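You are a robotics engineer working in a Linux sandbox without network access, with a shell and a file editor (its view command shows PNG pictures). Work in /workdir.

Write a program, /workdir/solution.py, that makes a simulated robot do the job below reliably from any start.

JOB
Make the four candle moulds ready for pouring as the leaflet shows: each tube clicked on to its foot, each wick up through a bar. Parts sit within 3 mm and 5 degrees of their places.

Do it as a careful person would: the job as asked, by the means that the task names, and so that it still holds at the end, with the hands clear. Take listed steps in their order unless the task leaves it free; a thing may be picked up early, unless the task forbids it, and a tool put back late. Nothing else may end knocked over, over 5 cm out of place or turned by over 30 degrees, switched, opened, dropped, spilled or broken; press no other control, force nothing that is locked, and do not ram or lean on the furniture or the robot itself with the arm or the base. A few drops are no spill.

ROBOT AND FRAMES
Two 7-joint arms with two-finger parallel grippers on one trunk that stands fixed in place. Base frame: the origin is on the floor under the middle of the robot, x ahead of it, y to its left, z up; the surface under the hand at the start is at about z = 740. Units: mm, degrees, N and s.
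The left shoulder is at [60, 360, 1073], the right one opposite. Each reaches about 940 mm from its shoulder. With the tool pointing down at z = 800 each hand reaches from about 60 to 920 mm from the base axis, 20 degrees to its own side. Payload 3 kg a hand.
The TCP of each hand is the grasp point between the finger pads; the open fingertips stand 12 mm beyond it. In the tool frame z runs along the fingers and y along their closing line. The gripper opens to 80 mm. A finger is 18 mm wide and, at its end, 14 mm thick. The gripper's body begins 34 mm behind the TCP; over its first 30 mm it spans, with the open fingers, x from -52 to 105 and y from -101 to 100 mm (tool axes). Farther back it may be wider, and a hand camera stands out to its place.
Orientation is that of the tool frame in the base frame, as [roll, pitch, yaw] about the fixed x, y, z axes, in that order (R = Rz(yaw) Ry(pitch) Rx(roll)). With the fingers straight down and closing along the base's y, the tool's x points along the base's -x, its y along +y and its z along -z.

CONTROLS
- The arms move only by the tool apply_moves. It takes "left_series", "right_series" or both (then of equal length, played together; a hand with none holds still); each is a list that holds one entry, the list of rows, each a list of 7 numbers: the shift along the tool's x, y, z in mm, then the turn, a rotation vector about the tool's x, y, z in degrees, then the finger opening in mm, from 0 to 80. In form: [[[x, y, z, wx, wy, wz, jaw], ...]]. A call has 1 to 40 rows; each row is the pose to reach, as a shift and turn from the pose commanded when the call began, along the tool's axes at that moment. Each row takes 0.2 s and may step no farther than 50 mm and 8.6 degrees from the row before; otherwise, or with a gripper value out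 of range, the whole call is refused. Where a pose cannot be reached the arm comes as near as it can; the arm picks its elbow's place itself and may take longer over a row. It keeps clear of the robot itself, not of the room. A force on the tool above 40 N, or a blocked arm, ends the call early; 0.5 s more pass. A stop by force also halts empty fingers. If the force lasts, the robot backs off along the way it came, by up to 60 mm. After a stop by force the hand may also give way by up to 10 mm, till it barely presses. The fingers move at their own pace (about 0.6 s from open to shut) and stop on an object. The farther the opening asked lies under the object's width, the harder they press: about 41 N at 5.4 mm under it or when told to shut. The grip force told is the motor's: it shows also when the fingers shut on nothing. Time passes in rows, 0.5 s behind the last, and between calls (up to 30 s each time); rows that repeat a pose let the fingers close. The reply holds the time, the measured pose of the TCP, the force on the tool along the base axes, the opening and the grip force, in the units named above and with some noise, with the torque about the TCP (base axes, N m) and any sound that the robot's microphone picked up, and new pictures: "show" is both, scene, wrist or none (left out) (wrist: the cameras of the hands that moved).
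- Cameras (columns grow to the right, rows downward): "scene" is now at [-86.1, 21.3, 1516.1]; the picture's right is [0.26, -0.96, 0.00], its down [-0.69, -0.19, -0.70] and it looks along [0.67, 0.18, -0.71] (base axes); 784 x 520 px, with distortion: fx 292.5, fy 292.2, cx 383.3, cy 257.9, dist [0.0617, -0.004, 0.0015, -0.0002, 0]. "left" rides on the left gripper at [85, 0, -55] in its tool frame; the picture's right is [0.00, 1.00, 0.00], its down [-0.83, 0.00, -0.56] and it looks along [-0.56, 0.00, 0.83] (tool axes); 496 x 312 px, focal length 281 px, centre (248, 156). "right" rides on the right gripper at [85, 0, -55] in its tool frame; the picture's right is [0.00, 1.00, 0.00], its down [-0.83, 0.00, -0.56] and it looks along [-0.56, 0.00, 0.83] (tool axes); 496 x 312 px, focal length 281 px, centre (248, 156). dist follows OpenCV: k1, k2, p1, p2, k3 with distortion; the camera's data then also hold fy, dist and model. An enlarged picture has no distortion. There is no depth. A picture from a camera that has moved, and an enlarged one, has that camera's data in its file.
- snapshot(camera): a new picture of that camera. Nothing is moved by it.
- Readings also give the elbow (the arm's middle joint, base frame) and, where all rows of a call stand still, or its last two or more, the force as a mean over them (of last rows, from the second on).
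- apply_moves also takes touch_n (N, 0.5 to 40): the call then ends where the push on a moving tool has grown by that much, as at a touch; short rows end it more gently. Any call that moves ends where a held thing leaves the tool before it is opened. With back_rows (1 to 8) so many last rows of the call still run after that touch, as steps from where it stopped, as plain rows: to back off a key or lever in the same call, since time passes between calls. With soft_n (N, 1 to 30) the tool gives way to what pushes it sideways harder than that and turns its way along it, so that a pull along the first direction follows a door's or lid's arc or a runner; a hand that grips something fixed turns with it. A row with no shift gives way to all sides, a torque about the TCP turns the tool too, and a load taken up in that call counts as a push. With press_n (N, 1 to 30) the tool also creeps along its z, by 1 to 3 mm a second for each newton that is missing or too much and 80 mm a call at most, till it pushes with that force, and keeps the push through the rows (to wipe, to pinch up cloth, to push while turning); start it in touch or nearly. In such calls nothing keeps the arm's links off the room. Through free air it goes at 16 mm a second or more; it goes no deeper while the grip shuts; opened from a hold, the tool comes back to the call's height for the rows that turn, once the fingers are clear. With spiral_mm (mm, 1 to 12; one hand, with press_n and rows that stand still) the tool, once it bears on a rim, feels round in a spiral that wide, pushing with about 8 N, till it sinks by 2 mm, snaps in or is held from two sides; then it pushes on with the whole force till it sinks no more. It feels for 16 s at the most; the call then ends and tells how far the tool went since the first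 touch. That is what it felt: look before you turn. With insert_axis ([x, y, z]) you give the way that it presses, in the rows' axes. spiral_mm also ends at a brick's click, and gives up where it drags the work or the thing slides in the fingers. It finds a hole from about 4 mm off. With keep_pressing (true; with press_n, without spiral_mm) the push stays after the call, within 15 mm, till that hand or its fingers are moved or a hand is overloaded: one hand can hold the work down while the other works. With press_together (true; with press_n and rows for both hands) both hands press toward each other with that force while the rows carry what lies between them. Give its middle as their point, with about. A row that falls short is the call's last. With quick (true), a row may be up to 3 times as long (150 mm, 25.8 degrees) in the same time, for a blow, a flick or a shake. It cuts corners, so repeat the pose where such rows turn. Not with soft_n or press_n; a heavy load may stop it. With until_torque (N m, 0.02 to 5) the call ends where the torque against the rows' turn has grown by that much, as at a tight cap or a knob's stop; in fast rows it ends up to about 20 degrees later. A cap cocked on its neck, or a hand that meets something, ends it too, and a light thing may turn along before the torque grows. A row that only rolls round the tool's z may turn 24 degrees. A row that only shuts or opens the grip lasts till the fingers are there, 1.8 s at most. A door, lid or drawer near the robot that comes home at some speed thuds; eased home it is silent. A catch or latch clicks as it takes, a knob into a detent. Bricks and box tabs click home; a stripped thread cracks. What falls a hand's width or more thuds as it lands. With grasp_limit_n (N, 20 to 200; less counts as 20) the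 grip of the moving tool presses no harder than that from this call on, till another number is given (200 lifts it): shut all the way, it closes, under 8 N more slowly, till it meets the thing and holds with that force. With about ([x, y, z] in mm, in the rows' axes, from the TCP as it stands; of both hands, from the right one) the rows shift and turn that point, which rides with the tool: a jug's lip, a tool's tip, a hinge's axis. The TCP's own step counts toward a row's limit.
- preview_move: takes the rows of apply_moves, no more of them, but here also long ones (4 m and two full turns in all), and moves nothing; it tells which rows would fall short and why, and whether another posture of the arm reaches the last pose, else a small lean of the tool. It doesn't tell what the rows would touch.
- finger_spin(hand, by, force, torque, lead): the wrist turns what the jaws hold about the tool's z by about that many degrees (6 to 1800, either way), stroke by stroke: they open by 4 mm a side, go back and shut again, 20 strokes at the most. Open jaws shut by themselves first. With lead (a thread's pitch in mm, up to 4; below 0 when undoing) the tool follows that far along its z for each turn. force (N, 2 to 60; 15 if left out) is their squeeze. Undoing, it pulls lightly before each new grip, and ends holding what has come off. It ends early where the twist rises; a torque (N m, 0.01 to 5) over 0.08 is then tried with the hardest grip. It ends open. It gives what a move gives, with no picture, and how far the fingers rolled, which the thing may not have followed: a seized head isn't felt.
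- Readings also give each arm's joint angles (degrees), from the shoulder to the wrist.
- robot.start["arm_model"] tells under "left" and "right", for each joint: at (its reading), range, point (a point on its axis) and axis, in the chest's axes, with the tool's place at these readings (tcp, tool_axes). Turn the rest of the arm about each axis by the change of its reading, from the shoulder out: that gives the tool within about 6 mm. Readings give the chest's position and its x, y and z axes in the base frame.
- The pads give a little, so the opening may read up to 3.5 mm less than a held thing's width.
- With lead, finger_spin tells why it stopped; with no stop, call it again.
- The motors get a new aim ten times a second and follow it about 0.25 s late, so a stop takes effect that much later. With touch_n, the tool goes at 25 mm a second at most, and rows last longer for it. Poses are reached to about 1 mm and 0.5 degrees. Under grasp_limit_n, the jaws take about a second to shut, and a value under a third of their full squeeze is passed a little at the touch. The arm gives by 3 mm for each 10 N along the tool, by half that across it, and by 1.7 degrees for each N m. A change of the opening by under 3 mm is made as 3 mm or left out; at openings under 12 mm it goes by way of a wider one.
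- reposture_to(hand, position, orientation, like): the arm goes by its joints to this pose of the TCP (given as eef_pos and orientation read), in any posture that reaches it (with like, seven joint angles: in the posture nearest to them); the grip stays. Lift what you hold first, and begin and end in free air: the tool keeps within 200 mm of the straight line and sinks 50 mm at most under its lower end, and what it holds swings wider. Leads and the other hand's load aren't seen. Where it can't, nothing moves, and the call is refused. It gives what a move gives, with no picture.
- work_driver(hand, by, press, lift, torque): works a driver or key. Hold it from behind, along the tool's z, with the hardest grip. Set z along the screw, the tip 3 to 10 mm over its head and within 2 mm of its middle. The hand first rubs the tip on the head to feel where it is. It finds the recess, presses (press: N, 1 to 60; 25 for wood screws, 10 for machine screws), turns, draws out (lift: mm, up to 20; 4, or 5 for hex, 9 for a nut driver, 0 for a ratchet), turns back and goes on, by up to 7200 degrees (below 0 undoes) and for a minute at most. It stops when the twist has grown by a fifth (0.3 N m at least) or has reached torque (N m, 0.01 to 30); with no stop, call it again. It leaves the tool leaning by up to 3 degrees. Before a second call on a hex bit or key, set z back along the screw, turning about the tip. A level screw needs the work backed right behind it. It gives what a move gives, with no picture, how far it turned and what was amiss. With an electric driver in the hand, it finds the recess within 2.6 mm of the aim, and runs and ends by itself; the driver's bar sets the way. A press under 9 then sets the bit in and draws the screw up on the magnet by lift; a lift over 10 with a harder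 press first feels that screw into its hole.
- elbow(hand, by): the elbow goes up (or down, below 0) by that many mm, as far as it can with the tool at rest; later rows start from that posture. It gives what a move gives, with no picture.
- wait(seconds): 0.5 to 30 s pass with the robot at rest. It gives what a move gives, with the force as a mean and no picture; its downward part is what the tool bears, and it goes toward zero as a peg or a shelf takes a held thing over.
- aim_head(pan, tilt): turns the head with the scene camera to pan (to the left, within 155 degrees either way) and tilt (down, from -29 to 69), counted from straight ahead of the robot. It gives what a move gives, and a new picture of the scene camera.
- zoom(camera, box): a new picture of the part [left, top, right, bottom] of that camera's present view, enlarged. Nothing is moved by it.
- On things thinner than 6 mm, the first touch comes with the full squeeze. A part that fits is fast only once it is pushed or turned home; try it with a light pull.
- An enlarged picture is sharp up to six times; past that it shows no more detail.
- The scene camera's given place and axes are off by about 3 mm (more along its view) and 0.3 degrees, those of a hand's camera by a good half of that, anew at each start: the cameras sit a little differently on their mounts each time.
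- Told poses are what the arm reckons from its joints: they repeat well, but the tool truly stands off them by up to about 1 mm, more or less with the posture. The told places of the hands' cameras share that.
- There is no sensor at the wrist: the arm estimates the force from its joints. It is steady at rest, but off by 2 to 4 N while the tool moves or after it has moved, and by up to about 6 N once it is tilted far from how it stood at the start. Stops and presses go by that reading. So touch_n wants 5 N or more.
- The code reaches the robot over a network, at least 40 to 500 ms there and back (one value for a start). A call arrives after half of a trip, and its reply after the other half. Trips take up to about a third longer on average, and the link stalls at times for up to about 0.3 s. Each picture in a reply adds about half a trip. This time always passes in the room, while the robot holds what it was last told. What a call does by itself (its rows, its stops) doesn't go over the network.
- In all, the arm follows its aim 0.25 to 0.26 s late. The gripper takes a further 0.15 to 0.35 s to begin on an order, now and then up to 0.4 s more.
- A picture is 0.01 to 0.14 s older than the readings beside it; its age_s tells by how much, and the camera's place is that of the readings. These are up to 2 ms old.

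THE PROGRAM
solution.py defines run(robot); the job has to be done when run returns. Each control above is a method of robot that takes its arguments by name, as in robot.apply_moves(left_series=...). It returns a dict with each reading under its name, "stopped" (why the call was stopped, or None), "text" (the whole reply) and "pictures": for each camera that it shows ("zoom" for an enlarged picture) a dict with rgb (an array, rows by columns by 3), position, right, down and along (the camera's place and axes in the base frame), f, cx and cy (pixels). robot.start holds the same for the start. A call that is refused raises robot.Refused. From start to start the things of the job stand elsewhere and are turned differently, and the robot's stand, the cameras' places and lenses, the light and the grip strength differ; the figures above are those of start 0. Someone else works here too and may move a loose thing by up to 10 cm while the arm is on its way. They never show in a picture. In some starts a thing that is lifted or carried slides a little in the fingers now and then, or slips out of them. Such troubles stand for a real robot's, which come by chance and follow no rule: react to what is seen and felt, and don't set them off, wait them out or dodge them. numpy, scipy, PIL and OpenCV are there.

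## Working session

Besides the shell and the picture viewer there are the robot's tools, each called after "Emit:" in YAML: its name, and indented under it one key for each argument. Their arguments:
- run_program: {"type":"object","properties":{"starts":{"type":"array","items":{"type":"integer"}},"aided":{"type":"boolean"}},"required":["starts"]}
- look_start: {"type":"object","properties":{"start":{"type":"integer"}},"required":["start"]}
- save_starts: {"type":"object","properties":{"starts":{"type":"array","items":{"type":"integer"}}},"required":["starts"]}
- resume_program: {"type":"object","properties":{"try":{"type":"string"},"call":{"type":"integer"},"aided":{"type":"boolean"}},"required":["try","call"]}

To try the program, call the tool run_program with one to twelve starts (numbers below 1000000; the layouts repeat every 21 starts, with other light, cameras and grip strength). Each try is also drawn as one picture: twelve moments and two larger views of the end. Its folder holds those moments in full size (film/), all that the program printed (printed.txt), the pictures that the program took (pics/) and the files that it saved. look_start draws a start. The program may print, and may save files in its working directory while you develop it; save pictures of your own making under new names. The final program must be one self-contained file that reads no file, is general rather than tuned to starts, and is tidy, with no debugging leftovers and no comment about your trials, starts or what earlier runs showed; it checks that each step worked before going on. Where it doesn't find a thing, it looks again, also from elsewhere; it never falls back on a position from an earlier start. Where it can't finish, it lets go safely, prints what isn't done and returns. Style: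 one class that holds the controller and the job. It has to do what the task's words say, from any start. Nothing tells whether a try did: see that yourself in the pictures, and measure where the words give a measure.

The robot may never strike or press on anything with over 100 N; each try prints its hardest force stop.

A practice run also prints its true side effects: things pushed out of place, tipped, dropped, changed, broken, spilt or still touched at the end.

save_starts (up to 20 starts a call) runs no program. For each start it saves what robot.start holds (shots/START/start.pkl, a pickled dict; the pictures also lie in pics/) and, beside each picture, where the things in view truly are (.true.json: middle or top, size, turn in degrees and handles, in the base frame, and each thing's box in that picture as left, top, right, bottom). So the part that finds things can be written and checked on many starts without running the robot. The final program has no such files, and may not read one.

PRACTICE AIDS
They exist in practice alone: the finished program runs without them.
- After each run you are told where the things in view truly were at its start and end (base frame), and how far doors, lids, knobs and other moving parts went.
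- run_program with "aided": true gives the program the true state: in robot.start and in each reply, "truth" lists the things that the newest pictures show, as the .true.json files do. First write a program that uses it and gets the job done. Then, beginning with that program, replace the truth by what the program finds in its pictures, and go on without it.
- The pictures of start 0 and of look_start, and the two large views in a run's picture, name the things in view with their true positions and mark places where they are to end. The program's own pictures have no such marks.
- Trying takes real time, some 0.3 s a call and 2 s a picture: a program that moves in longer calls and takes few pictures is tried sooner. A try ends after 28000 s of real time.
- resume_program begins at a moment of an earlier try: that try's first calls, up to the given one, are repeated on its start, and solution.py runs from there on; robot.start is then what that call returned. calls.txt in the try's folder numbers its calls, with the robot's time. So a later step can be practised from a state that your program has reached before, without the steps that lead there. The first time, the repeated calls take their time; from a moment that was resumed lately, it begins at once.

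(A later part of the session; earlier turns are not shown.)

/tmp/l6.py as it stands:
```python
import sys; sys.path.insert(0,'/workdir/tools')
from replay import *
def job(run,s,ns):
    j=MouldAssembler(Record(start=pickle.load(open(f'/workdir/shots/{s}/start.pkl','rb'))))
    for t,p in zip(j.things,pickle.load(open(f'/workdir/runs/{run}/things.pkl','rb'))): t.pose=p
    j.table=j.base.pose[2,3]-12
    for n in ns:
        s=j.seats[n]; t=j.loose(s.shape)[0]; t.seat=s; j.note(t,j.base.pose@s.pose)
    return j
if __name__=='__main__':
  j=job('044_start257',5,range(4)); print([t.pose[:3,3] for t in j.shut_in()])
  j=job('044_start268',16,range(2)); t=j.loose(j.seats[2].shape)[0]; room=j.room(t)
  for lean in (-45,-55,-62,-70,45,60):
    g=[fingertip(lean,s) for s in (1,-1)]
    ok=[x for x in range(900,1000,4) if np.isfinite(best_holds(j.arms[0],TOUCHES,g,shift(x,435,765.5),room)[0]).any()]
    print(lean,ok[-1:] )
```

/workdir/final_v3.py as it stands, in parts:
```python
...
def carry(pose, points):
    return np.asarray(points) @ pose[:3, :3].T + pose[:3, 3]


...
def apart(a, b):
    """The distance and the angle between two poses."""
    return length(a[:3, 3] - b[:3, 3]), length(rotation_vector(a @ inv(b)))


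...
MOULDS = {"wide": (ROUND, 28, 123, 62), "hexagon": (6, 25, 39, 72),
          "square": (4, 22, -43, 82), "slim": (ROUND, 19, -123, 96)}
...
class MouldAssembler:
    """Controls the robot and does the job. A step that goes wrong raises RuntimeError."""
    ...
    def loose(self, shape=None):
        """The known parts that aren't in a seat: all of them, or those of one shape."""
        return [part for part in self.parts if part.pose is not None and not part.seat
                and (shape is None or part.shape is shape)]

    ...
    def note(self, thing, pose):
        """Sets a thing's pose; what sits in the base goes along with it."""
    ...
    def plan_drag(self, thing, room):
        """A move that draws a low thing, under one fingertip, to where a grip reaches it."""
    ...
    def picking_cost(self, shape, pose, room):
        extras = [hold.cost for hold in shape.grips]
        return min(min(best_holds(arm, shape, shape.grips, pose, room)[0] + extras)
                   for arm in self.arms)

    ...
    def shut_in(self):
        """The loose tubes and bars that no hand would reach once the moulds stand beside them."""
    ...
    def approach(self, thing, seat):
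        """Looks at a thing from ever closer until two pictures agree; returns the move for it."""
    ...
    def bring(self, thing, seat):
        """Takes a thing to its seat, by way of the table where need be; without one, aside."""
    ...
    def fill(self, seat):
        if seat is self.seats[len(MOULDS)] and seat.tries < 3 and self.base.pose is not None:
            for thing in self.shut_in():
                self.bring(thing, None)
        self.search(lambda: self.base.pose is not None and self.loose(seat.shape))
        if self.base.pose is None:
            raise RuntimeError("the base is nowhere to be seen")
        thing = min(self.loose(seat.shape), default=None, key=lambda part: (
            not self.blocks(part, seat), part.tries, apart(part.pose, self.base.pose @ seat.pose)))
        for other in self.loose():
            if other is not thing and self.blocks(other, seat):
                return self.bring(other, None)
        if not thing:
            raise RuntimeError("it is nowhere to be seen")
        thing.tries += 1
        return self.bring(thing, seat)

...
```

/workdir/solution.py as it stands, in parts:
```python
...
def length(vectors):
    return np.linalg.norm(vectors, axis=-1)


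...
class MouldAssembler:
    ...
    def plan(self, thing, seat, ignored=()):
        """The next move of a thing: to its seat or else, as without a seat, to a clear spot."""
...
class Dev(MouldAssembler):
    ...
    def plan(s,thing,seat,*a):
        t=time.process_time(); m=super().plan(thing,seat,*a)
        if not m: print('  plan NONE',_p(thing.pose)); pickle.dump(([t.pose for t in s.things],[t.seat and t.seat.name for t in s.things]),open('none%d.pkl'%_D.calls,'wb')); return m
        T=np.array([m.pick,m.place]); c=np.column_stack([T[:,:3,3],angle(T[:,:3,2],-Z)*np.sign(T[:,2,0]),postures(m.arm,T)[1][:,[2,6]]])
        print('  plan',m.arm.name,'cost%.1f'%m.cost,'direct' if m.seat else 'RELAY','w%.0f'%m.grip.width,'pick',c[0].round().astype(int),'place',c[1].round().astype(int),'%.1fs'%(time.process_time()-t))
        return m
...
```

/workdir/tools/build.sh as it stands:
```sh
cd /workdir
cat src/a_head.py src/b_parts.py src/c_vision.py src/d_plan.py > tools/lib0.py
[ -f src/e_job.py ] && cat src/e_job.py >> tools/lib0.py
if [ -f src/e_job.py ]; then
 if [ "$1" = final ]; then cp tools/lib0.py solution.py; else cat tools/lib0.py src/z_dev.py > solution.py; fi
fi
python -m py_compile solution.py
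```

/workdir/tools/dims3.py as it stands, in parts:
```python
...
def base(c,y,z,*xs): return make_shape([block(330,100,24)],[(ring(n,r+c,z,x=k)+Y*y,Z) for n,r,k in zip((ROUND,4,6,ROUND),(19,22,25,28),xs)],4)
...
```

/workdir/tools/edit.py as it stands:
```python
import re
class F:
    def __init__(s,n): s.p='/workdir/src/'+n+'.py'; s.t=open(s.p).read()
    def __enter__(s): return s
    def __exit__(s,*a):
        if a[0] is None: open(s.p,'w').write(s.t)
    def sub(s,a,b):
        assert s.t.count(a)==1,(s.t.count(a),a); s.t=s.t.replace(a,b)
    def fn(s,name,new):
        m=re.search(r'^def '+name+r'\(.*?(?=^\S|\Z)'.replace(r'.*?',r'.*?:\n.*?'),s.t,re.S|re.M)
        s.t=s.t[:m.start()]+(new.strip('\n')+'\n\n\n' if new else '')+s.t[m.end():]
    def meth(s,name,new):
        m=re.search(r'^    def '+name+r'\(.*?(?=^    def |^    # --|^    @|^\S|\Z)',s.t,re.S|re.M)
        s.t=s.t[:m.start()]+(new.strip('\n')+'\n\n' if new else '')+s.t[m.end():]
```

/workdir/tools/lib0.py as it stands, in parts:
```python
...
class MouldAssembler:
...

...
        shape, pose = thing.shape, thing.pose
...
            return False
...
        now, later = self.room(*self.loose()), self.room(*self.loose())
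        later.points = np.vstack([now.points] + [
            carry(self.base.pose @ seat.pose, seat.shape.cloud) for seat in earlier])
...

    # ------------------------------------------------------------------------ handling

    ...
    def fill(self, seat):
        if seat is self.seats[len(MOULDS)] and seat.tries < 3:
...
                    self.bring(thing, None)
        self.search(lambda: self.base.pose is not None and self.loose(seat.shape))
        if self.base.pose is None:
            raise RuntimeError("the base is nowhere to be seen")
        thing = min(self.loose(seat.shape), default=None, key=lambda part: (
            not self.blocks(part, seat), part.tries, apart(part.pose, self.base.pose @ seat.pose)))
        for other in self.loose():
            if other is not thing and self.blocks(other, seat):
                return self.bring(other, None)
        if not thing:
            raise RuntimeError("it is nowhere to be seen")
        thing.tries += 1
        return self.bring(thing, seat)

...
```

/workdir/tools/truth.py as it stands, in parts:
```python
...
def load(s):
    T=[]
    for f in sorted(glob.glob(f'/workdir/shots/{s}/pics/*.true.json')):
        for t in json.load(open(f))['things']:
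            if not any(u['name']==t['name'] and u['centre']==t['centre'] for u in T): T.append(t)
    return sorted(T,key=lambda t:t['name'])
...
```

```bash
cd /workdir && python - <<'E'
import sys; sys.path.insert(0,'tools')
from edit import F
with F('e_job') as f:
    f.meth('shut_in','''
    def gets_shut_in(self, thing):
        """Whether a loose tube or bar would be hard to get at once the moulds stand beside it."""
        shape, pose = thing.shape, thing.pose
        if (shape.kind not in ("tube", "bar") or pose is None or self.base.pose is None
                or apart(pose, self.base.pose)[0] > 300):
            return False
        earlier = self.seats[:[seat.shape is shape for seat in self.seats].index(True)]
        now, later = self.room(*self.loose()), self.room(*self.loose())
        later.points = np.vstack([now.points] + [
            carry(self.base.pose @ seat.pose, seat.shape.cloud) for seat in earlier])
        crowded, before, after = (self.picking_cost(shape, pose, room)
                                  for room in (self.room(thing), now, later))
        if np.isinf(crowded):  # a drag is surer once the loose neighbours are gone
            return np.isinf(after) and not self.plan_drag(thing, later)
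        return after > before + 3
''')
    f.sub('''        if seat is self.seats[len(MOULDS)] and seat.tries < 3 and self.base.pose is not None:
            for thing in self.shut_in():
                self.bring(thing, None)
''','''        if seat is self.seats[len(MOULDS)] and seat.tries < 3:
            for thing in filter(self.gets_shut_in, self.loose()):
                if not self.approach(thing, None).drag or self.gets_shut_in(thing):
                    self.bring(thing, None)
''')
E
bash tools/build.sh; cat > /tmp/l7.py <<'E'
import sys; sys.path[:0]=['/tmp','/workdir']
from l6 import *
import final_v3 as OLD
from multiprocessing import Pool
best={}
for f in sorted(glob.glob('/workdir/runs/*/things.pkl')): best[int(f.split('start')[1].split('/')[0])%21]=f
def one(a):
    s,f=a
    j=MouldAssembler(Record(start=pickle.load(open(f'/workdir/shots/{s}/start.pkl','rb')))); old=pickle.load(open(f,'rb'))
    for t,p in zip(j.things if len(old)==21 else j.things[:4]+j.things[5:],old): t.pose=p
    j.table=j.base.pose[2,3]-12
    for x in j.seats[:4]:
        t=[t for t in j.parts if t.shape is x.shape][0]; t.seat=x; j.note(t,j.base.pose@x.pose)
    n=lambda ts:[(t.shape.kind,*t.pose[:2,3].round().astype(int).tolist()) for t in ts]
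    return s,n(OLD.MouldAssembler.shut_in(j)),n(filter(j.gets_shut_in,j.loose()))
for r in Pool(6).map(one,sorted(best.items())+[(5,'/workdir/runs/044_start257/things.pkl')]):
    if r[1] or r[2]: print(*r)
print(sorted(best))
E
python /tmp/l7.py
```

```text
5 [('bar', 863, 156)] [('bar', 863, 156)]
5 [('bar', 864, 158), ('bar', 732, -64)] [('bar', 864, 158), ('bar', 732, -64)]
[0, 1, 2, 3, 4, 5, 6, 7, 8, 9, 10, 11, 12, 13, 14, 15, 16, 17, 18, 19, 20]
```

Emit:
run_program:
  starts: [257]
  aided: true

```text
start 257: the program ran to its end; ended at 1065 s after 615 calls; force stops 0; side effects: none; picture: runs/045_start257/film.png
truly, at the start (base frame, mm): mould base middle [765.0, 130.0, 752.0], turned -90.0 degrees; slim mould foot middle [774.0, 507.0, 761.0], turned -80.0 degrees; tabbed wick middle [677.0, 530.0, 806.0], turned -80.0 degrees; wick bar middle [863.0, 158.0, 745.0], turned -113.0 degrees; square mould foot middle [654.0, 212.0, 753.0], turned -120.0 degrees; tabbed wick middle [686.0, 474.0, 806.0], turned -80.0 degrees; wick bar middle [652.0, -296.0, 753.0], turned 173.0 degrees; hexagon mould foot middle [787.0, 352.0, 761.0], turned -79.0 degrees; tabbed wick middle [696.0, 419.0, 806.0], turned -80.0 degrees; wick bar middle [733.0, -64.0, 751.0], turned 19.0 degrees; wide mould foot middle [832.0, 575.0, 761.0], turned 59.0 degrees; tabbed wick middle [705.0, 364.0, 806.0], turned -80.0 degrees; wick bar middle [755.0, -342.0, 750.0], turned 60.0 degrees; slim mould tube middle [549.0, -2.0, 788.0], turned -133.0 degrees; square mould tube middle [854.0, -125.0, 789.0], turned -78.0 degrees; hexagon mould tube middle [753.0, -129.0, 784.0], turned 92.0 degrees
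truly, at the end (base frame, mm): mould base middle [765.0, 130.0, 752.0], turned -90.0 degrees; slim mould foot middle [770.0, 253.0, 769.0], turned -75.0 degrees; tabbed wick middle [771.0, 253.0, 833.0], turned -113.0 degrees; wick bar middle [771.0, 92.0, 851.0], turned -90.0 degrees; square mould foot middle [770.0, 173.0, 769.0], turned 180.0 degrees; tabbed wick middle [770.0, 173.0, 833.0], turned -102.0 degrees; wick bar middle [770.0, 173.0, 861.0], turned 90.0 degrees; hexagon mould foot middle [770.0, 92.0, 769.0], turned 150.0 degrees; tabbed wick middle [770.0, 92.0, 833.0], turned -102.0 degrees; wick bar middle [770.0, 8.0, 841.0], turned -90.0 degrees; wide mould foot middle [770.0, 8.0, 769.0], turned 16.0 degrees; tabbed wick middle [770.0, 7.0, 833.0], turned -117.0 degrees; wick bar middle [770.0, 253.0, 875.0], turned -90.0 degrees; slim mould tube middle [770.0, 253.0, 822.0], turned -111.0 degrees; square mould tube middle [770.0, 173.0, 815.0], turned 0.0 degrees; hexagon mould tube middle [770.0, 92.0, 810.0], turned 30.0 degrees
```

```bash
cd /workdir && W=110 tools/sm 257 | grep -vE 'REFUSED|inspect'; tools/sec 257 'wick of the wide' | grep -E 'plan|identify' | cut -c1-90 | head -14
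```

```text
#### 257
 c433 r 42 {'press_n': 7 'insert_axis': [-0.02792163872356887 0.13047530202086513 0.9910583119340426]} at [643
END t1064 calls 612 cpu 126
 plan left cost8.1 RELAY w74 pick [862 158 755 20 11 -185] place [401 -1 755 20 0 1] 2.6s
 identify bar 0.87 [863.3 158.7 744.8] t0.0 y67.4 d[-0.1 0.8 0] r[0 0 0] E[0.3 0.7 -0.2] y
 plan left cost8.5 RELAY w74 pick [862 159 755 20 11 -185] place [401 -1 755 20 0 1] 2.5s
 plan left cost8.9 RELAY w74 pick [862 159 755 20 11 -185] place [401 -1 755 20 0 1] 2.5s
 identify bar 0.84 [863.3 158.9 744.8] t0.0 y67.3 d[0.3 0.2 0] r[0 0 -0.1] E[0.3 0.9 -0.2]
 plan left cost8.8 RELAY w74 pick [862 159 755 20 11 -185] place [401 -1 755 20 0 1] 2.5s
 plan left cost0.1 direct w3 pick [703 360 830 -10 -1 10] place [769 8 868 -10 0 -4] 1.1s
 identify wick 0.64 [705.5 364.1 805.8] t0.0 y-22.5 d[2 4.1 11] r[0 0 0] E[0.5 0.1 -0.2] y
 plan left cost0.1 direct w3 pick [705 364 841 -10 -1 9] place [769 8 868 -10 0 -4] 1.1s
```

```bash
cd /workdir && cat > /tmp/l8.py <<'E'
import sys; sys.path[:0]=['/tmp','/workdir']
from l6 import *
j=job('044_start257',5,range(4)); bar=min(j.loose(j.seats[-1].shape),key=lambda t:length(t.pose[:2,3]-(733,-64)))
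print('rough',j.gets_shut_in(bar))
bar.pose=pickle.load(open('/workdir/runs/044_start257/o/050.pkl','rb'))[3][1]
print('close',bar.pose[:3,3],'drag',j.plan(bar,None).drag,'shut in',j.gets_shut_in(bar))
E
python /tmp/l8.py; ls src/exp.py 2>/dev/null; bash tools/build.sh final; wc -l solution.py; awk 'length>100' solution.py | wc -l; grep -cE 'open\(|pickle|truth|DEV' solution.py; grep -c '^class ' solution.py; grep -n 'shut_in' solution.py; python -m pyflakes solution.py 2>&1 | head -3; md5sum solution.py; cp solution.py final_v4.py
```

```text
rough True
close [733.74 -64.84 750.6 ] drag True shut in False
1872 solution.py
0
0
1
1519:    def gets_shut_in(self, thing):
1791:            for thing in filter(self.gets_shut_in, self.loose()):
1792:                if not self.approach(thing, None).drag or self.gets_shut_in(thing):
python3.13: No module named pyflakes
b175e1d712712d767ec8d5ccf8d8c660  solution.py
```

```bash
cd /workdir && md5sum solution.py final_v4.py
```

```text
b175e1d712712d767ec8d5ccf8d8c660  solution.py
b175e1d712712d767ec8d5ccf8d8c660  final_v4.py
```

Emit:
run_program:
  starts: [315,317,318,320,322,324,326,328,329,331,332,335]

```text
start 315: the program ran to its end; ended at 1090 s after 715 calls; force stops 0; side effects: none; picture: runs/046_start315/film.png
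truly, at the start (base frame, mm): mould base middle [765.0, 80.0, 752.0], turned -90.0 degrees; slim mould foot middle [765.0, 448.0, 761.0], turned -78.0 degrees; tabbed wick middle [667.0, 467.0, 806.0], turned -78.0 degrees; wick bar middle [857.0, -376.0, 750.0], turned -94.0 degrees; square mould foot middle [948.0, 341.0, 758.0], turned -122.0 degrees; tabbed wick middle [679.0, 412.0, 806.0], turned -78.0 degrees; wick bar middle [608.0, -148.0, 753.0], turned -153.0 degrees; hexagon mould foot middle [852.0, 371.0, 761.0], turned 10.0 degrees; tabbed wick middle [690.0, 357.0, 806.0], turned -78.0 degrees; wick bar middle [612.0, 15.0, 745.0], turned 111.0 degrees; wide mould foot middle [840.0, 555.0, 760.0], turned -12.0 degrees; tabbed wick middle [702.0, 302.0, 806.0], turned -78.0 degrees; wick bar middle [782.0, -423.0, 745.0], turned -27.0 degrees; slim mould tube middle [917.0, -277.0, 796.0], turned -1.0 degrees; square mould tube middle [819.0, -123.0, 789.0], turned 122.0 degrees; hexagon mould tube middle [766.0, -194.0, 784.0], turned -78.0 degrees
truly, at the end (base frame, mm): mould base middle [765.0, 80.0, 752.0], turned -90.0 degrees; slim mould foot middle [769.0, 203.0, 769.0], turned -76.0 degrees; tabbed wick middle [769.0, 204.0, 833.0], turned -97.0 degrees; wick bar middle [769.0, 124.0, 861.0], turned -90.0 degrees; square mould foot middle [770.0, 124.0, 769.0], turned 90.0 degrees; tabbed wick middle [770.0, 124.0, 833.0], turned -102.0 degrees; wick bar middle [770.0, 41.0, 851.0], turned 90.0 degrees; hexagon mould foot middle [770.0, 41.0, 769.0], turned -30.0 degrees; tabbed wick middle [770.0, 42.0, 833.0], turned -104.0 degrees; wick bar middle [768.0, -42.0, 841.0], turned -90.0 degrees; wide mould foot middle [769.0, -43.0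, 769.0], turned -92.0 degrees; tabbed wick middle [769.0, -42.0, 833.0], turned -68.0 degrees; wick bar middle [769.0, 203.0, 875.0], turned 90.0 degrees; slim mould tube middle [769.0, 203.0, 822.0], turned 154.0 degrees; square mould tube middle [770.0, 124.0, 815.0], turned 0.0 degrees; hexagon mould tube middle [770.0, 41.0, 810.0], turned -150.0 degrees
foot of the square mould: it does not sit in the fingers as it should
foot of the square mould: it does not sit in the fingers as it should
recovering: it slipped out of the fingers
tube of the square mould: its wick does not stand in the foot
All four moulds are ready.

start 317: the program ran to its end; ended at 1073 s after 556 calls; force stops 0; side effects: none; picture: runs/046_start317/film.png
truly, at the start (base frame, mm): mould base middle [721.0, 183.0, 752.0], turned -89.0 degrees; slim mould foot middle [750.0, 552.0, 761.0], turned -28.0 degrees; tabbed wick middle [631.0, 585.0, 806.0], turned -80.0 degrees; wick bar middle [808.0, -135.0, 753.0], turned 94.0 degrees; square mould foot middle [800.0, 638.0, 761.0], turned -66.0 degrees; tabbed wick middle [640.0, 530.0, 806.0], turned -80.0 degrees; wick bar middle [584.0, 48.0, 745.0], turned -148.0 degrees; hexagon mould foot middle [747.0, 464.0, 761.0], turned -58.0 degrees; tabbed wick middle [650.0, 474.0, 806.0], turned -80.0 degrees; wick bar middle [567.0, 228.0, 745.0], turned -35.0 degrees; wide mould foot middle [733.0, 793.0, 753.0], turned 146.0 degrees; tabbed wick middle [659.0, 419.0, 806.0], turned -80.0 degrees; wick bar middle [724.0, -322.0, 745.0], turned 18.0 degrees; slim mould tube middle [893.0, -338.0, 788.0], turned 64.0 degrees; square mould tube middle [803.0, -75.0, 789.0], turned -78.0 degrees; hexagon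 mould tube middle [715.0, -94.0, 784.0], turned -78.0 degrees
truly, at the end (base frame, mm): mould base middle [721.0, 183.0, 752.0], turned -89.0 degrees; slim mould foot middle [724.0, 306.0, 769.0], turned -83.0 degrees; tabbed wick middle [724.0, 306.0, 833.0], turned -99.0 degrees; wick bar middle [725.0, 227.0, 861.0], turned 91.0 degrees; square mould foot middle [725.0, 227.0, 769.0], turned -179.0 degrees; tabbed wick middle [725.0, 226.0, 833.0], turned -111.0 degrees; wick bar middle [727.0, 60.0, 841.0], turned 91.0 degrees; hexagon mould foot middle [726.0, 144.0, 769.0], turned 151.0 degrees; tabbed wick middle [726.0, 145.0, 833.0], turned -105.0 degrees; wick bar middle [726.0, 145.0, 851.0], turned -89.0 degrees; wide mould foot middle [728.0, 60.0, 769.0], turned 92.0 degrees; tabbed wick middle [728.0, 59.0, 833.0], turned -117.0 degrees; wick bar middle [724.0, 306.0, 875.0], turned -88.0 degrees; slim mould tube middle [724.0, 306.0, 822.0], turned -138.0 degrees; square mould tube middle [725.0, 227.0, 815.0], turned 1.0 degrees; hexagon mould tube middle [726.0, 144.0, 810.0], turned -149.0 degrees
All four moulds are ready.

start 318: the program ran to its end; ended at 1247 s after 760 calls; force stops 0; side effects: none; picture: runs/046_start318/film.png
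truly, at the start (base frame, mm): mould base middle [715.0, 130.0, 752.0], turned -90.0 degrees; slim mould foot middle [696.0, 467.0, 761.0], turned 48.0 degrees; tabbed wick middle [632.0, 522.0, 806.0], turned -81.0 degrees; wick bar middle [643.0, -149.0, 753.0], turned -78.0 degrees; square mould foot middle [571.0, 431.0, 759.0], turned 93.0 degrees; tabbed wick middle [640.0, 467.0, 806.0], turned -81.0 degrees; wick bar middle [561.0, -101.0, 753.0], turned -177.0 degrees; hexagon mould foot middle [738.0, 367.0, 761.0], turned 109.0 degrees; tabbed wick middle [649.0, 412.0, 806.0], turned -81.0 degrees; wick bar middle [527.0, 240.0, 745.0], turned 154.0 degrees; wide mould foot middle [913.0, 600.0, 753.0], turned 102.0 degrees; tabbed wick middle [657.0, 356.0, 806.0], turned -81.0 degrees; wick bar middle [847.0, -256.0, 753.0], turned -119.0 degrees; slim mould tube middle [806.0, -19.0, 788.0], turned -98.0 degrees; square mould tube middle [794.0, -132.0, 789.0], turned -50.0 degrees; hexagon mould tube middle [710.0, -113.0, 784.0], turned -150.0 degrees
truly, at the end (base frame, mm): mould base middle [716.0, 129.0, 752.0], turned -90.0 degrees; slim mould foot middle [720.0, 253.0, 769.0], turned -158.0 degrees; tabbed wick middle [720.0, 252.0, 833.0], turned -73.0 degrees; wick bar middle [720.0, 7.0, 841.0], turned -90.0 degrees; square mould foot middle [720.0, 173.0, 769.0], turned 0.0 degrees; tabbed wick middle [720.0, 173.0, 833.0], turned -47.0 degrees; wick bar middle [720.0, 173.0, 861.0], turned -90.0 degrees; hexagon mould foot middle [721.0, 90.0, 769.0], turned 90.0 degrees; tabbed wick middle [721.0, 91.0, 833.0], turned -103.0 degrees; wick bar middle [721.0, 91.0, 851.0], turned 90.0 degrees; wide mould foot middle [721.0, 7.0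, 769.0], turned -118.0 degrees; tabbed wick middle [721.0, 7.0, 833.0], turned -107.0 degrees; wick bar middle [721.0, 252.0, 875.0], turned -90.0 degrees; slim mould tube middle [720.0, 253.0, 822.0], turned 56.0 degrees; square mould tube middle [720.0, 173.0, 815.0], turned 180.0 degrees; hexagon mould tube middle [721.0, 90.0, 810.0], turned -150.0 degrees
wick of the slim mould: it does not go home
tube of the square mould: its wick does not stand in the foot
wick of the square mould: no grip reaches it
wick of the square mould: no grip reaches it
All four moulds are ready.

start 320: the program ran to its end; ended at 1013 s after 639 calls; force stops 0; side effects: none; picture: runs/046_start320/film.png
truly, at the start (base frame, mm): mould base middle [765.0, 130.0, 752.0], turned -90.0 degrees; slim mould foot middle [774.0, 507.0, 761.0], turned -80.0 degrees; tabbed wick middle [677.0, 529.0, 806.0], turned -80.0 degrees; wick bar middle [863.0, 157.0, 745.0], turned -113.0 degrees; square mould foot middle [654.0, 212.0, 753.0], turned -120.0 degrees; tabbed wick middle [687.0, 474.0, 806.0], turned -80.0 degrees; wick bar middle [652.0, -296.0, 753.0], turned 173.0 degrees; hexagon mould foot middle [787.0, 351.0, 761.0], turned -79.0 degrees; tabbed wick middle [696.0, 419.0, 806.0], turned -80.0 degrees; wick bar middle [733.0, -64.0, 751.0], turned 19.0 degrees; wide mould foot middle [833.0, 574.0, 761.0], turned 59.0 degrees; tabbed wick middle [706.0, 364.0, 806.0], turned -80.0 degrees; wick bar middle [755.0, -343.0, 750.0], turned 60.0 degrees; slim mould tube middle [549.0, -2.0, 788.0], turned -133.0 degrees; square mould tube middle [853.0, -125.0, 789.0], turned -78.0 degrees; hexagon mould tube middle [753.0, -129.0, 784.0], turned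 92.0 degrees
truly, at the end (base frame, mm): mould base middle [765.0, 130.0, 752.0], turned -90.0 degrees; slim mould foot middle [771.0, 253.0, 769.0], turned -79.0 degrees; tabbed wick middle [770.0, 253.0, 833.0], turned -110.0 degrees; wick bar middle [770.0, 91.0, 851.0], turned 90.0 degrees; square mould foot middle [770.0, 173.0, 769.0], turned 180.0 degrees; tabbed wick middle [770.0, 173.0, 833.0], turned -102.0 degrees; wick bar middle [770.0, 8.0, 841.0], turned 90.0 degrees; hexagon mould foot middle [770.0, 91.0, 769.0], turned 30.0 degrees; tabbed wick middle [770.0, 92.0, 833.0], turned -94.0 degrees; wick bar middle [769.0, 252.0, 875.0], turned 90.0 degrees; wide mould foot middle [770.0, 7.0, 769.0], turned 9.0 degrees; tabbed wick middle [769.0, 7.0, 833.0], turned -118.0 degrees; wick bar middle [769.0, 173.0, 861.0], turned 90.0 degrees; slim mould tube middle [771.0, 253.0, 822.0], turned -110.0 degrees; square mould tube middle [770.0, 173.0, 815.0], turned 0.0 degrees; hexagon mould tube middle [770.0, 91.0, 810.0], turned 30.0 degrees
bar of the wide mould: it is not where it was seen
All four moulds are ready.

start 322: the program ran to its end; ended at 1194 s after 655 calls; force stops 0; side effects: none; picture: runs/046_start322/film.png
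truly, at the start (base frame, mm): mould base middle [765.0, 130.0, 752.0], turned -90.0 degrees; slim mould foot middle [802.0, 519.0, 761.0], turned -87.0 degrees; tabbed wick middle [667.0, 517.0, 806.0], turned -78.0 degrees; wick bar middle [585.0, 254.0, 745.0], turned -144.0 degrees; square mould foot middle [914.0, 429.0, 761.0], turned 111.0 degrees; tabbed wick middle [679.0, 462.0, 806.0], turned -78.0 degrees; wick bar middle [622.0, 119.0, 745.0], turned 44.0 degrees; hexagon mould foot middle [795.0, 389.0, 761.0], turned -91.0 degrees; tabbed wick middle [690.0, 407.0, 806.0], turned -78.0 degrees; wick bar middle [648.0, -27.0, 745.0], turned -100.0 degrees; wide mould foot middle [891.0, 596.0, 760.0], turned -23.0 degrees; tabbed wick middle [702.0, 352.0, 806.0], turned -78.0 degrees; wick bar middle [665.0, -320.0, 753.0], turned 142.0 degrees; slim mould tube middle [949.0, -330.0, 758.0], turned -147.0 degrees; square mould tube middle [823.0, -82.0, 789.0], turned -35.0 degrees; hexagon mould tube middle [745.0, -110.0, 784.0], turned -100.0 degrees
truly, at the end (base frame, mm): mould base middle [765.0, 130.0, 752.0], turned -90.0 degrees; slim mould foot middle [770.0, 253.0, 769.0], turned -128.0 degrees; tabbed wick middle [770.0, 253.0, 833.0], turned -112.0 degrees; wick bar middle [770.0, 173.0, 861.0], turned 90.0 degrees; square mould foot middle [770.0, 174.0, 769.0], turned -180.0 degrees; tabbed wick middle [770.0, 174.0, 833.0], turned -102.0 degrees; wick bar middle [770.0, 91.0, 851.0], turned -90.0 degrees; hexagon mould foot middle [770.0, 92.0, 769.0], turned -150.0 degrees; tabbed wick middle [770.0, 92.0, 833.0], turned -103.0 degrees; wick bar middle [769.0, 7.0, 841.0], turned -90.0 degrees; wide mould foot middle [770.0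, 8.0, 769.0], turned 108.0 degrees; wick bar middle [769.0, 254.0, 875.0], turned 90.0 degrees; slim mould tube middle [770.0, 253.0, 822.0], turned -145.0 degrees; square mould tube middle [770.0, 174.0, 815.0], turned -90.0 degrees; hexagon mould tube middle [770.0, 92.0, 810.0], turned -150.0 degrees; wide mould tube middle [769.0, 8.0, 805.0], turned 19.0 degrees
foot of the wide mould: it slipped out of the fingers
foot of the wide mould: it slipped out of the fingers
tube of the slim mould: it slipped out of the fingers
All four moulds are ready.

start 324: the program ran to its end; ended at 962 s after 520 calls; force stops 0; side effects: none; picture: runs/046_start324/film.png
truly, at the start (base frame, mm): mould base middle [715.0, 130.0, 752.0], turned -90.0 degrees; slim mould foot middle [688.0, 446.0, 761.0], turned -162.0 degrees; tabbed wick middle [617.0, 517.0, 806.0], turned -78.0 degrees; wick bar middle [584.0, 72.0, 745.0], turned 127.0 degrees; square mould foot middle [610.0, 312.0, 761.0], turned -33.0 degrees; tabbed wick middle [629.0, 462.0, 806.0], turned -78.0 degrees; wick bar middle [494.0, 8.0, 745.0], turned 100.0 degrees; hexagon mould foot middle [775.0, 348.0, 761.0], turned 3.0 degrees; tabbed wick middle [640.0, 407.0, 806.0], turned -78.0 degrees; wick bar middle [678.0, -261.0, 753.0], turned 108.0 degrees; wide mould foot middle [504.0, 550.0, 753.0], turned -7.0 degrees; tabbed wick middle [652.0, 352.0, 806.0], turned -78.0 degrees; wick bar middle [461.0, -219.0, 745.0], turned 124.0 degrees; slim mould tube middle [839.0, -222.0, 796.0], turned 120.0 degrees; square mould tube middle [804.0, -125.0, 789.0], turned -78.0 degrees; hexagon mould tube middle [715.0, -144.0, 784.0], turned -78.0 degrees
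truly, at the end (base frame, mm): mould base middle [715.0, 130.0, 752.0], turned -90.0 degrees; slim mould foot middle [721.0, 254.0, 769.0], turned 160.0 degrees; wick bar middle [721.0, 7.0, 841.0], turned -90.0 degrees; square mould foot middle [720.0, 174.0, 769.0], turned -180.0 degrees; tabbed wick middle [720.0, 174.0, 833.0], turned -99.0 degrees; wick bar middle [720.0, 92.0, 851.0], turned 90.0 degrees; hexagon mould foot middle [720.0, 91.0, 769.0], turned -30.0 degrees; tabbed wick middle [720.0, 91.0, 833.0], turned -94.0 degrees; wick bar middle [720.0, 173.0, 861.0], turned 90.0 degrees; wide mould foot middle [721.0, 7.0, 769.0], turned -60.0 degrees; tabbed wick middle [721.0, 7.0, 833.0], turned -107.0 degrees; wick bar middle [721.0, 253.0, 875.0], turned 90.0 degrees; slim mould tube middle [721.0, 254.0, 822.0], turned 170.0 degrees; square mould tube middle [720.0, 174.0, 815.0], turned -90.0 degrees; hexagon mould tube middle [720.0, 91.0, 810.0], turned -150.0 degrees; wide mould tube middle [721.0, 7.0, 805.0], turned -71.0 degrees
All four moulds are ready.

start 326: the program ran to its end; ended at 882 s after 573 calls; force stops 0; side effects: none; picture: runs/046_start326/film.png
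truly, at the start (base frame, mm): mould base middle [715.0, 80.0, 752.0], turned -90.0 degrees; slim mould foot middle [715.0, 447.0, 761.0], turned -78.0 degrees; tabbed wick middle [617.0, 466.0, 806.0], turned -78.0 degrees; wick bar middle [851.0, -313.0, 753.0], turned 79.0 degrees; square mould foot middle [812.0, 609.0, 753.0], turned -59.0 degrees; tabbed wick middle [629.0, 412.0, 806.0], turned -78.0 degrees; wick bar middle [578.0, -239.0, 753.0], turned -127.0 degrees; hexagon mould foot middle [718.0, 366.0, 761.0], turned 79.0 degrees; tabbed wick middle [640.0, 357.0, 806.0], turned -78.0 degrees; wick bar middle [534.0, 27.0, 745.0], turned -67.0 degrees; wide mould foot middle [838.0, 389.0, 761.0], turned 51.0 degrees; tabbed wick middle [652.0, 302.0, 806.0], turned -78.0 degrees; wick bar middle [551.0, -122.0, 745.0], turned 28.0 degrees; slim mould tube middle [523.0, -345.0, 758.0], turned -73.0 degrees; square mould tube middle [803.0, -175.0, 789.0], turned -78.0 degrees; hexagon mould tube middle [707.0, -139.0, 784.0], turned 140.0 degrees
truly, at the end (base frame, mm): mould base middle [715.0, 80.0, 752.0], turned -90.0 degrees; slim mould foot middle [720.0, 203.0, 769.0], turned -80.0 degrees; tabbed wick middle [720.0, 203.0, 833.0], turned -97.0 degrees; wick bar middle [721.0, 203.0, 875.0], turned 90.0 degrees; square mould foot middle [720.0, 123.0, 769.0], turned 180.0 degrees; tabbed wick middle [719.0, 123.0, 833.0], turned -103.0 degrees; wick bar middle [720.0, 123.0, 861.0], turned 90.0 degrees; hexagon mould foot middle [720.0, 41.0, 769.0], turned 150.0 degrees; tabbed wick middle [720.0, 41.0, 833.0], turned -110.0 degrees; wick bar middle [720.0, 41.0, 851.0], turned -90.0 degrees; wide mould foot middle [720.0, -43.0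, 769.0], turned 11.0 degrees; tabbed wick middle [720.0, -42.0, 833.0], turned -104.0 degrees; wick bar middle [720.0, -41.0, 841.0], turned -90.0 degrees; slim mould tube middle [720.0, 203.0, 822.0], turned -59.0 degrees; square mould tube middle [720.0, 123.0, 815.0], turned -90.0 degrees; hexagon mould tube middle [720.0, 41.0, 810.0], turned 90.0 degrees
wick of the hexagon mould: it slipped out of the fingers
All four moulds are ready.

start 328: the program ran to its end; ended at 1064 s after 560 calls; force stops 0; side effects: none; picture: runs/046_start328/film.png
truly, at the start (base frame, mm): mould base middle [715.0, 130.0, 752.0], turned -90.0 degrees; slim mould foot middle [715.0, 498.0, 761.0], turned -78.0 degrees; tabbed wick middle [617.0, 517.0, 806.0], turned -78.0 degrees; wick bar middle [746.0, -60.0, 753.0], turned -1.0 degrees; square mould foot middle [603.0, 239.0, 753.0], turned 180.0 degrees; tabbed wick middle [629.0, 462.0, 806.0], turned -78.0 degrees; wick bar middle [764.0, -322.0, 751.0], turned 139.0 degrees; hexagon mould foot middle [758.0, 349.0, 761.0], turned -173.0 degrees; tabbed wick middle [640.0, 407.0, 806.0], turned -78.0 degrees; wick bar middle [569.0, 114.0, 745.0], turned 153.0 degrees; wide mould foot middle [724.0, 576.0, 761.0], turned -106.0 degrees; tabbed wick middle [652.0, 352.0, 806.0], turned -78.0 degrees; wick bar middle [696.0, -410.0, 745.0], turned -167.0 degrees; slim mould tube middle [615.0, 1.0, 788.0], turned 44.0 degrees; square mould tube middle [798.0, -129.0, 789.0], turned -80.0 degrees; hexagon mould tube middle [709.0, -144.0, 784.0], turned -80.0 degrees
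truly, at the end (base frame, mm): mould base middle [715.0, 130.0, 752.0], turned -90.0 degrees; slim mould foot middle [720.0, 254.0, 769.0], turned 30.0 degrees; wick bar middle [720.0, 8.0, 841.0], turned 90.0 degrees; square mould foot middle [720.0, 174.0, 769.0], turned 90.0 degrees; tabbed wick middle [719.0, 174.0, 833.0], turned -107.0 degrees; wick bar middle [720.0, 173.0, 861.0], turned -90.0 degrees; hexagon mould foot middle [720.0, 92.0, 769.0], turned 150.0 degrees; tabbed wick middle [720.0, 91.0, 833.0], turned -97.0 degrees; wick bar middle [721.0, 91.0, 851.0], turned 90.0 degrees; wide mould foot middle [720.0, 8.0, 769.0], turned -161.0 degrees; tabbed wick middle [720.0, 8.0, 833.0], turned -109.0 degrees; wick bar middle [720.0, 254.0, 875.0], turned 90.0 degrees; slim mould tube middle [720.0, 254.0, 822.0], turned 66.0 degrees; square mould tube middle [720.0, 174.0, 815.0], turned 180.0 degrees; hexagon mould tube middle [720.0, 92.0, 810.0], turned -150.0 degrees; wide mould tube middle [720.0, 8.0, 805.0], turned -95.0 degrees
foot of the slim mould: something is in the way of the fingers
All four moulds are ready.

start 329: the program ran to its end; ended at 890 s after 533 calls; force stops 0; side effects: none; picture: runs/046_start329/film.png
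truly, at the start (base frame, mm): mould base middle [715.0, 180.0, 752.0], turned -90.0 degrees; slim mould foot middle [669.0, 537.0, 761.0], turned -10.0 degrees; tabbed wick middle [617.0, 567.0, 806.0], turned -78.0 degrees; wick bar middle [582.0, -81.0, 753.0], turned -152.0 degrees; square mould foot middle [563.0, 250.0, 753.0], turned -34.0 degrees; tabbed wick middle [629.0, 512.0, 806.0], turned -78.0 degrees; wick bar middle [659.0, -369.0, 745.0], turned 17.0 degrees; hexagon mould foot middle [734.0, 460.0, 761.0], turned -78.0 degrees; tabbed wick middle [640.0, 457.0, 806.0], turned -78.0 degrees; wick bar middle [560.0, 75.0, 745.0], turned -133.0 degrees; wide mould foot middle [841.0, 634.0, 760.0], turned -152.0 degrees; tabbed wick middle [652.0, 402.0, 806.0], turned -78.0 degrees; wick bar middle [514.0, -219.0, 745.0], turned -102.0 degrees; slim mould tube middle [820.0, -167.0, 796.0], turned 22.0 degrees; square mould tube middle [782.0, -23.0, 789.0], turned -106.0 degrees; hexagon mould tube middle [715.0, -94.0, 784.0], turned -78.0 degrees
truly, at the end (base frame, mm): mould base middle [715.0, 180.0, 752.0], turned -90.0 degrees; slim mould foot middle [720.0, 303.0, 769.0], turned 9.0 degrees; wick bar middle [719.0, 140.0, 851.0], turned 90.0 degrees; square mould foot middle [719.0, 223.0, 769.0], turned -90.0 degrees; tabbed wick middle [719.0, 223.0, 833.0], turned -104.0 degrees; wick bar middle [720.0, 303.0, 875.0], turned -90.0 degrees; hexagon mould foot middle [720.0, 141.0, 769.0], turned -150.0 degrees; tabbed wick middle [720.0, 141.0, 833.0], turned -106.0 degrees; wick bar middle [721.0, 57.0, 841.0], turned -90.0 degrees; wide mould foot middle [720.0, 57.0, 769.0], turned 61.0 degrees; tabbed wick middle [720.0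, 57.0, 833.0], turned -109.0 degrees; wick bar middle [719.0, 223.0, 861.0], turned -90.0 degrees; slim mould tube middle [720.0, 303.0, 822.0], turned 55.0 degrees; square mould tube middle [719.0, 223.0, 815.0], turned -90.0 degrees; hexagon mould tube middle [720.0, 141.0, 810.0], turned 150.0 degrees; wide mould tube middle [720.0, 57.0, 805.0], turned -38.0 degrees
All four moulds are ready.

start 331: the program ran to its end; ended at 940 s after 536 calls; force stops 0; side effects: none; picture: runs/046_start331/film.png
truly, at the start (base frame, mm): mould base middle [715.0, 180.0, 752.0], turned -90.0 degrees; slim mould foot middle [715.0, 562.0, 761.0], turned -165.0 degrees; tabbed wick middle [617.0, 567.0, 806.0], turned -78.0 degrees; wick bar middle [558.0, 283.0, 745.0], turned -11.0 degrees; square mould foot middle [935.0, 446.0, 753.0], turned 134.0 degrees; tabbed wick middle [629.0, 512.0, 806.0], turned -78.0 degrees; wick bar middle [417.0, 71.0, 745.0], turned 32.0 degrees; hexagon mould foot middle [764.0, 431.0, 761.0], turned 100.0 degrees; tabbed wick middle [640.0, 457.0, 806.0], turned -78.0 degrees; wick bar middle [608.0, -268.0, 753.0], turned -114.0 degrees; wide mould foot middle [827.0, 560.0, 761.0], turned -155.0 degrees; tabbed wick middle [652.0, 402.0, 806.0], turned -78.0 degrees; wick bar middle [561.0, 156.0, 745.0], turned -146.0 degrees; slim mould tube middle [607.0, 15.0, 788.0], turned 18.0 degrees; square mould tube middle [758.0, -31.0, 789.0], turned 125.0 degrees; hexagon mould tube middle [686.0, -48.0, 784.0], turned -67.0 degrees
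truly, at the end (base frame, mm): mould base middle [715.0, 180.0, 752.0], turned -90.0 degrees; slim mould foot middle [721.0, 303.0, 769.0], turned 113.0 degrees; tabbed wick middle [720.0, 303.0, 833.0], turned -92.0 degrees; wick bar middle [719.0, 142.0, 851.0], turned -90.0 degrees; square mould foot middle [720.0, 223.0, 769.0], turned -180.0 degrees; tabbed wick middle [720.0, 223.0, 833.0], turned -107.0 degrees; wick bar middle [720.0, 222.0, 861.0], turned -90.0 degrees; hexagon mould foot middle [720.0, 142.0, 769.0], turned 30.0 degrees; tabbed wick middle [720.0, 142.0, 833.0], turned -99.0 degrees; wick bar middle [720.0, 303.0, 875.0], turned 90.0 degrees; wide mould foot middle [720.0, 57.0, 769.0], turned 81.0 degrees; tabbed wick middle [720.0, 57.0, 833.0], turned -113.0 degrees; wick bar middle [721.0, 57.0, 841.0], turned 90.0 degrees; slim mould tube middle [721.0, 303.0, 822.0], turned 50.0 degrees; square mould tube middle [720.0, 223.0, 815.0], turned 90.0 degrees; hexagon mould tube middle [720.0, 142.0, 810.0], turned -30.0 degrees
All four moulds are ready.

start 332: the program ran to its end; ended at 746 s after 494 calls; force stops 0; side effects: none; picture: runs/046_start332/film.png
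truly, at the start (base frame, mm): mould base middle [715.0, 280.0, 752.0], turned -90.0 degrees; slim mould foot middle [720.0, 649.0, 761.0], turned -79.0 degrees; tabbed wick middle [622.0, 670.0, 806.0], turned -79.0 degrees; wick bar middle [629.0, -112.0, 753.0], turned -163.0 degrees; square mould foot middle [806.0, 275.0, 753.0], turned 20.0 degrees; tabbed wick middle [632.0, 615.0, 806.0], turned -79.0 degrees; wick bar middle [611.0, -191.0, 753.0], turned -129.0 degrees; hexagon mould foot middle [768.0, 531.0, 761.0], turned -70.0 degrees; tabbed wick middle [643.0, 560.0, 806.0], turned -79.0 degrees; wick bar middle [366.0, 241.0, 745.0], turned 74.0 degrees; wide mould foot middle [546.0, 678.0, 759.0], turned -53.0 degrees; tabbed wick middle [653.0, 505.0, 806.0], turned -79.0 degrees; wick bar middle [565.0, 46.0, 753.0], turned 30.0 degrees; slim mould tube middle [661.0, -250.0, 758.0], turned 13.0 degrees; square mould tube middle [774.0, 41.0, 789.0], turned 169.0 degrees; hexagon mould tube middle [715.0, 6.0, 784.0], turned -78.0 degrees
truly, at the end (base frame, mm): mould base middle [715.0, 280.0, 752.0], turned -90.0 degrees; slim mould foot middle [720.0, 404.0, 769.0], turned -109.0 degrees; tabbed wick middle [720.0, 404.0, 833.0], turned -104.0 degrees; wick bar middle [719.0, 323.0, 861.0], turned 90.0 degrees; square mould foot middle [720.0, 324.0, 769.0], turned -90.0 degrees; tabbed wick middle [720.0, 324.0, 833.0], turned -99.0 degrees; wick bar middle [720.0, 403.0, 875.0], turned -90.0 degrees; hexagon mould foot middle [720.0, 241.0, 769.0], turned -150.0 degrees; tabbed wick middle [719.0, 241.0, 833.0], turned -108.0 degrees; wick bar middle [719.0, 241.0, 851.0], turned 90.0 degrees; wide mould foot middle [721.0, 157.0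, 769.0], turned -79.0 degrees; tabbed wick middle [721.0, 158.0, 833.0], turned -105.0 degrees; wick bar middle [720.0, 158.0, 841.0], turned -90.0 degrees; slim mould tube middle [720.0, 404.0, 822.0], turned -171.0 degrees; square mould tube middle [720.0, 324.0, 815.0], turned -180.0 degrees; hexagon mould tube middle [720.0, 241.0, 810.0], turned -89.0 degrees
All four moulds are ready.

start 335: the program ran to its end; ended at 835 s after 491 calls; force stops 0; side effects: none; picture: runs/046_start335/film.png
truly, at the start (base frame, mm): mould base middle [672.0, 173.0, 752.0], turned 37.0 degrees; slim mould foot middle [677.0, 553.0, 761.0], turned 60.0 degrees; tabbed wick middle [613.0, 566.0, 806.0], turned -75.0 degrees; wick bar middle [623.0, -283.0, 753.0], turned -1.0 degrees; square mould foot middle [861.0, 488.0, 761.0], turned 55.0 degrees; tabbed wick middle [627.0, 512.0, 806.0], turned -75.0 degrees; wick bar middle [644.0, -93.0, 753.0], turned 125.0 degrees; hexagon mould foot middle [753.0, 432.0, 761.0], turned 109.0 degrees; tabbed wick middle [641.0, 457.0, 806.0], turned -75.0 degrees; wick bar middle [602.0, -217.0, 753.0], turned 47.0 degrees; wide mould foot middle [767.0, 621.0, 761.0], turned 120.0 degrees; tabbed wick middle [655.0, 403.0, 806.0], turned -75.0 degrees; wick bar middle [842.0, -234.0, 753.0], turned -89.0 degrees; slim mould tube middle [930.0, -244.0, 758.0], turned -111.0 degrees; square mould tube middle [803.0, -75.0, 789.0], turned -78.0 degrees; hexagon mould tube middle [711.0, -47.0, 784.0], turned 32.0 degrees
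truly, at the end (base frame, mm): mould base middle [672.0, 173.0, 752.0], turned 37.0 degrees; slim mould foot middle [572.0, 103.0, 769.0], turned 27.0 degrees; wick bar middle [635.0, 151.0, 861.0], turned -142.0 degrees; square mould foot middle [635.0, 151.0, 769.0], turned 127.0 degrees; tabbed wick middle [635.0, 150.0, 833.0], turned -106.0 degrees; wick bar middle [767.0, 252.0, 841.0], turned 37.0 degrees; hexagon mould foot middle [700.0, 201.0, 769.0], turned 97.0 degrees; tabbed wick middle [700.0, 201.0, 833.0], turned -101.0 degrees; wick bar middle [700.0, 201.0, 851.0], turned -143.0 degrees; wide mould foot middle [767.0, 252.0, 769.0], turned 98.0 degrees; tabbed wick middle [767.0, 252.0, 833.0], turned -93.0 degrees; wick bar middle [572.0, 103.0, 875.0], turned 37.0 degrees; slim mould tube middle [572.0, 103.0, 822.0], turned -79.0 degrees; square mould tube middle [635.0, 151.0, 815.0], turned -53.0 degrees; hexagon mould tube middle [700.0, 201.0, 810.0], turned 157.0 degrees; wide mould tube middle [767.0, 252.0, 805.0], turned -96.0 degrees
All four moulds are ready.
```

```bash
cd /workdir && md5sum solution.py final_v4.py && wc -l solution.py && ls runs | tail -15 && ls runs/046_start318 | head
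```

```text
b175e1d712712d767ec8d5ccf8d8c660  solution.py
b175e1d712712d767ec8d5ccf8d8c660  final_v4.py
1872 solution.py
044_start278
044_start299
045_start257
046_start315
046_start317
046_start318
046_start320
046_start322
046_start324
046_start326
046_start328
046_start329
046_start331
046_start332
046_start335
calls.txt
film
film.png
pics
printed.txt
solution.py
```

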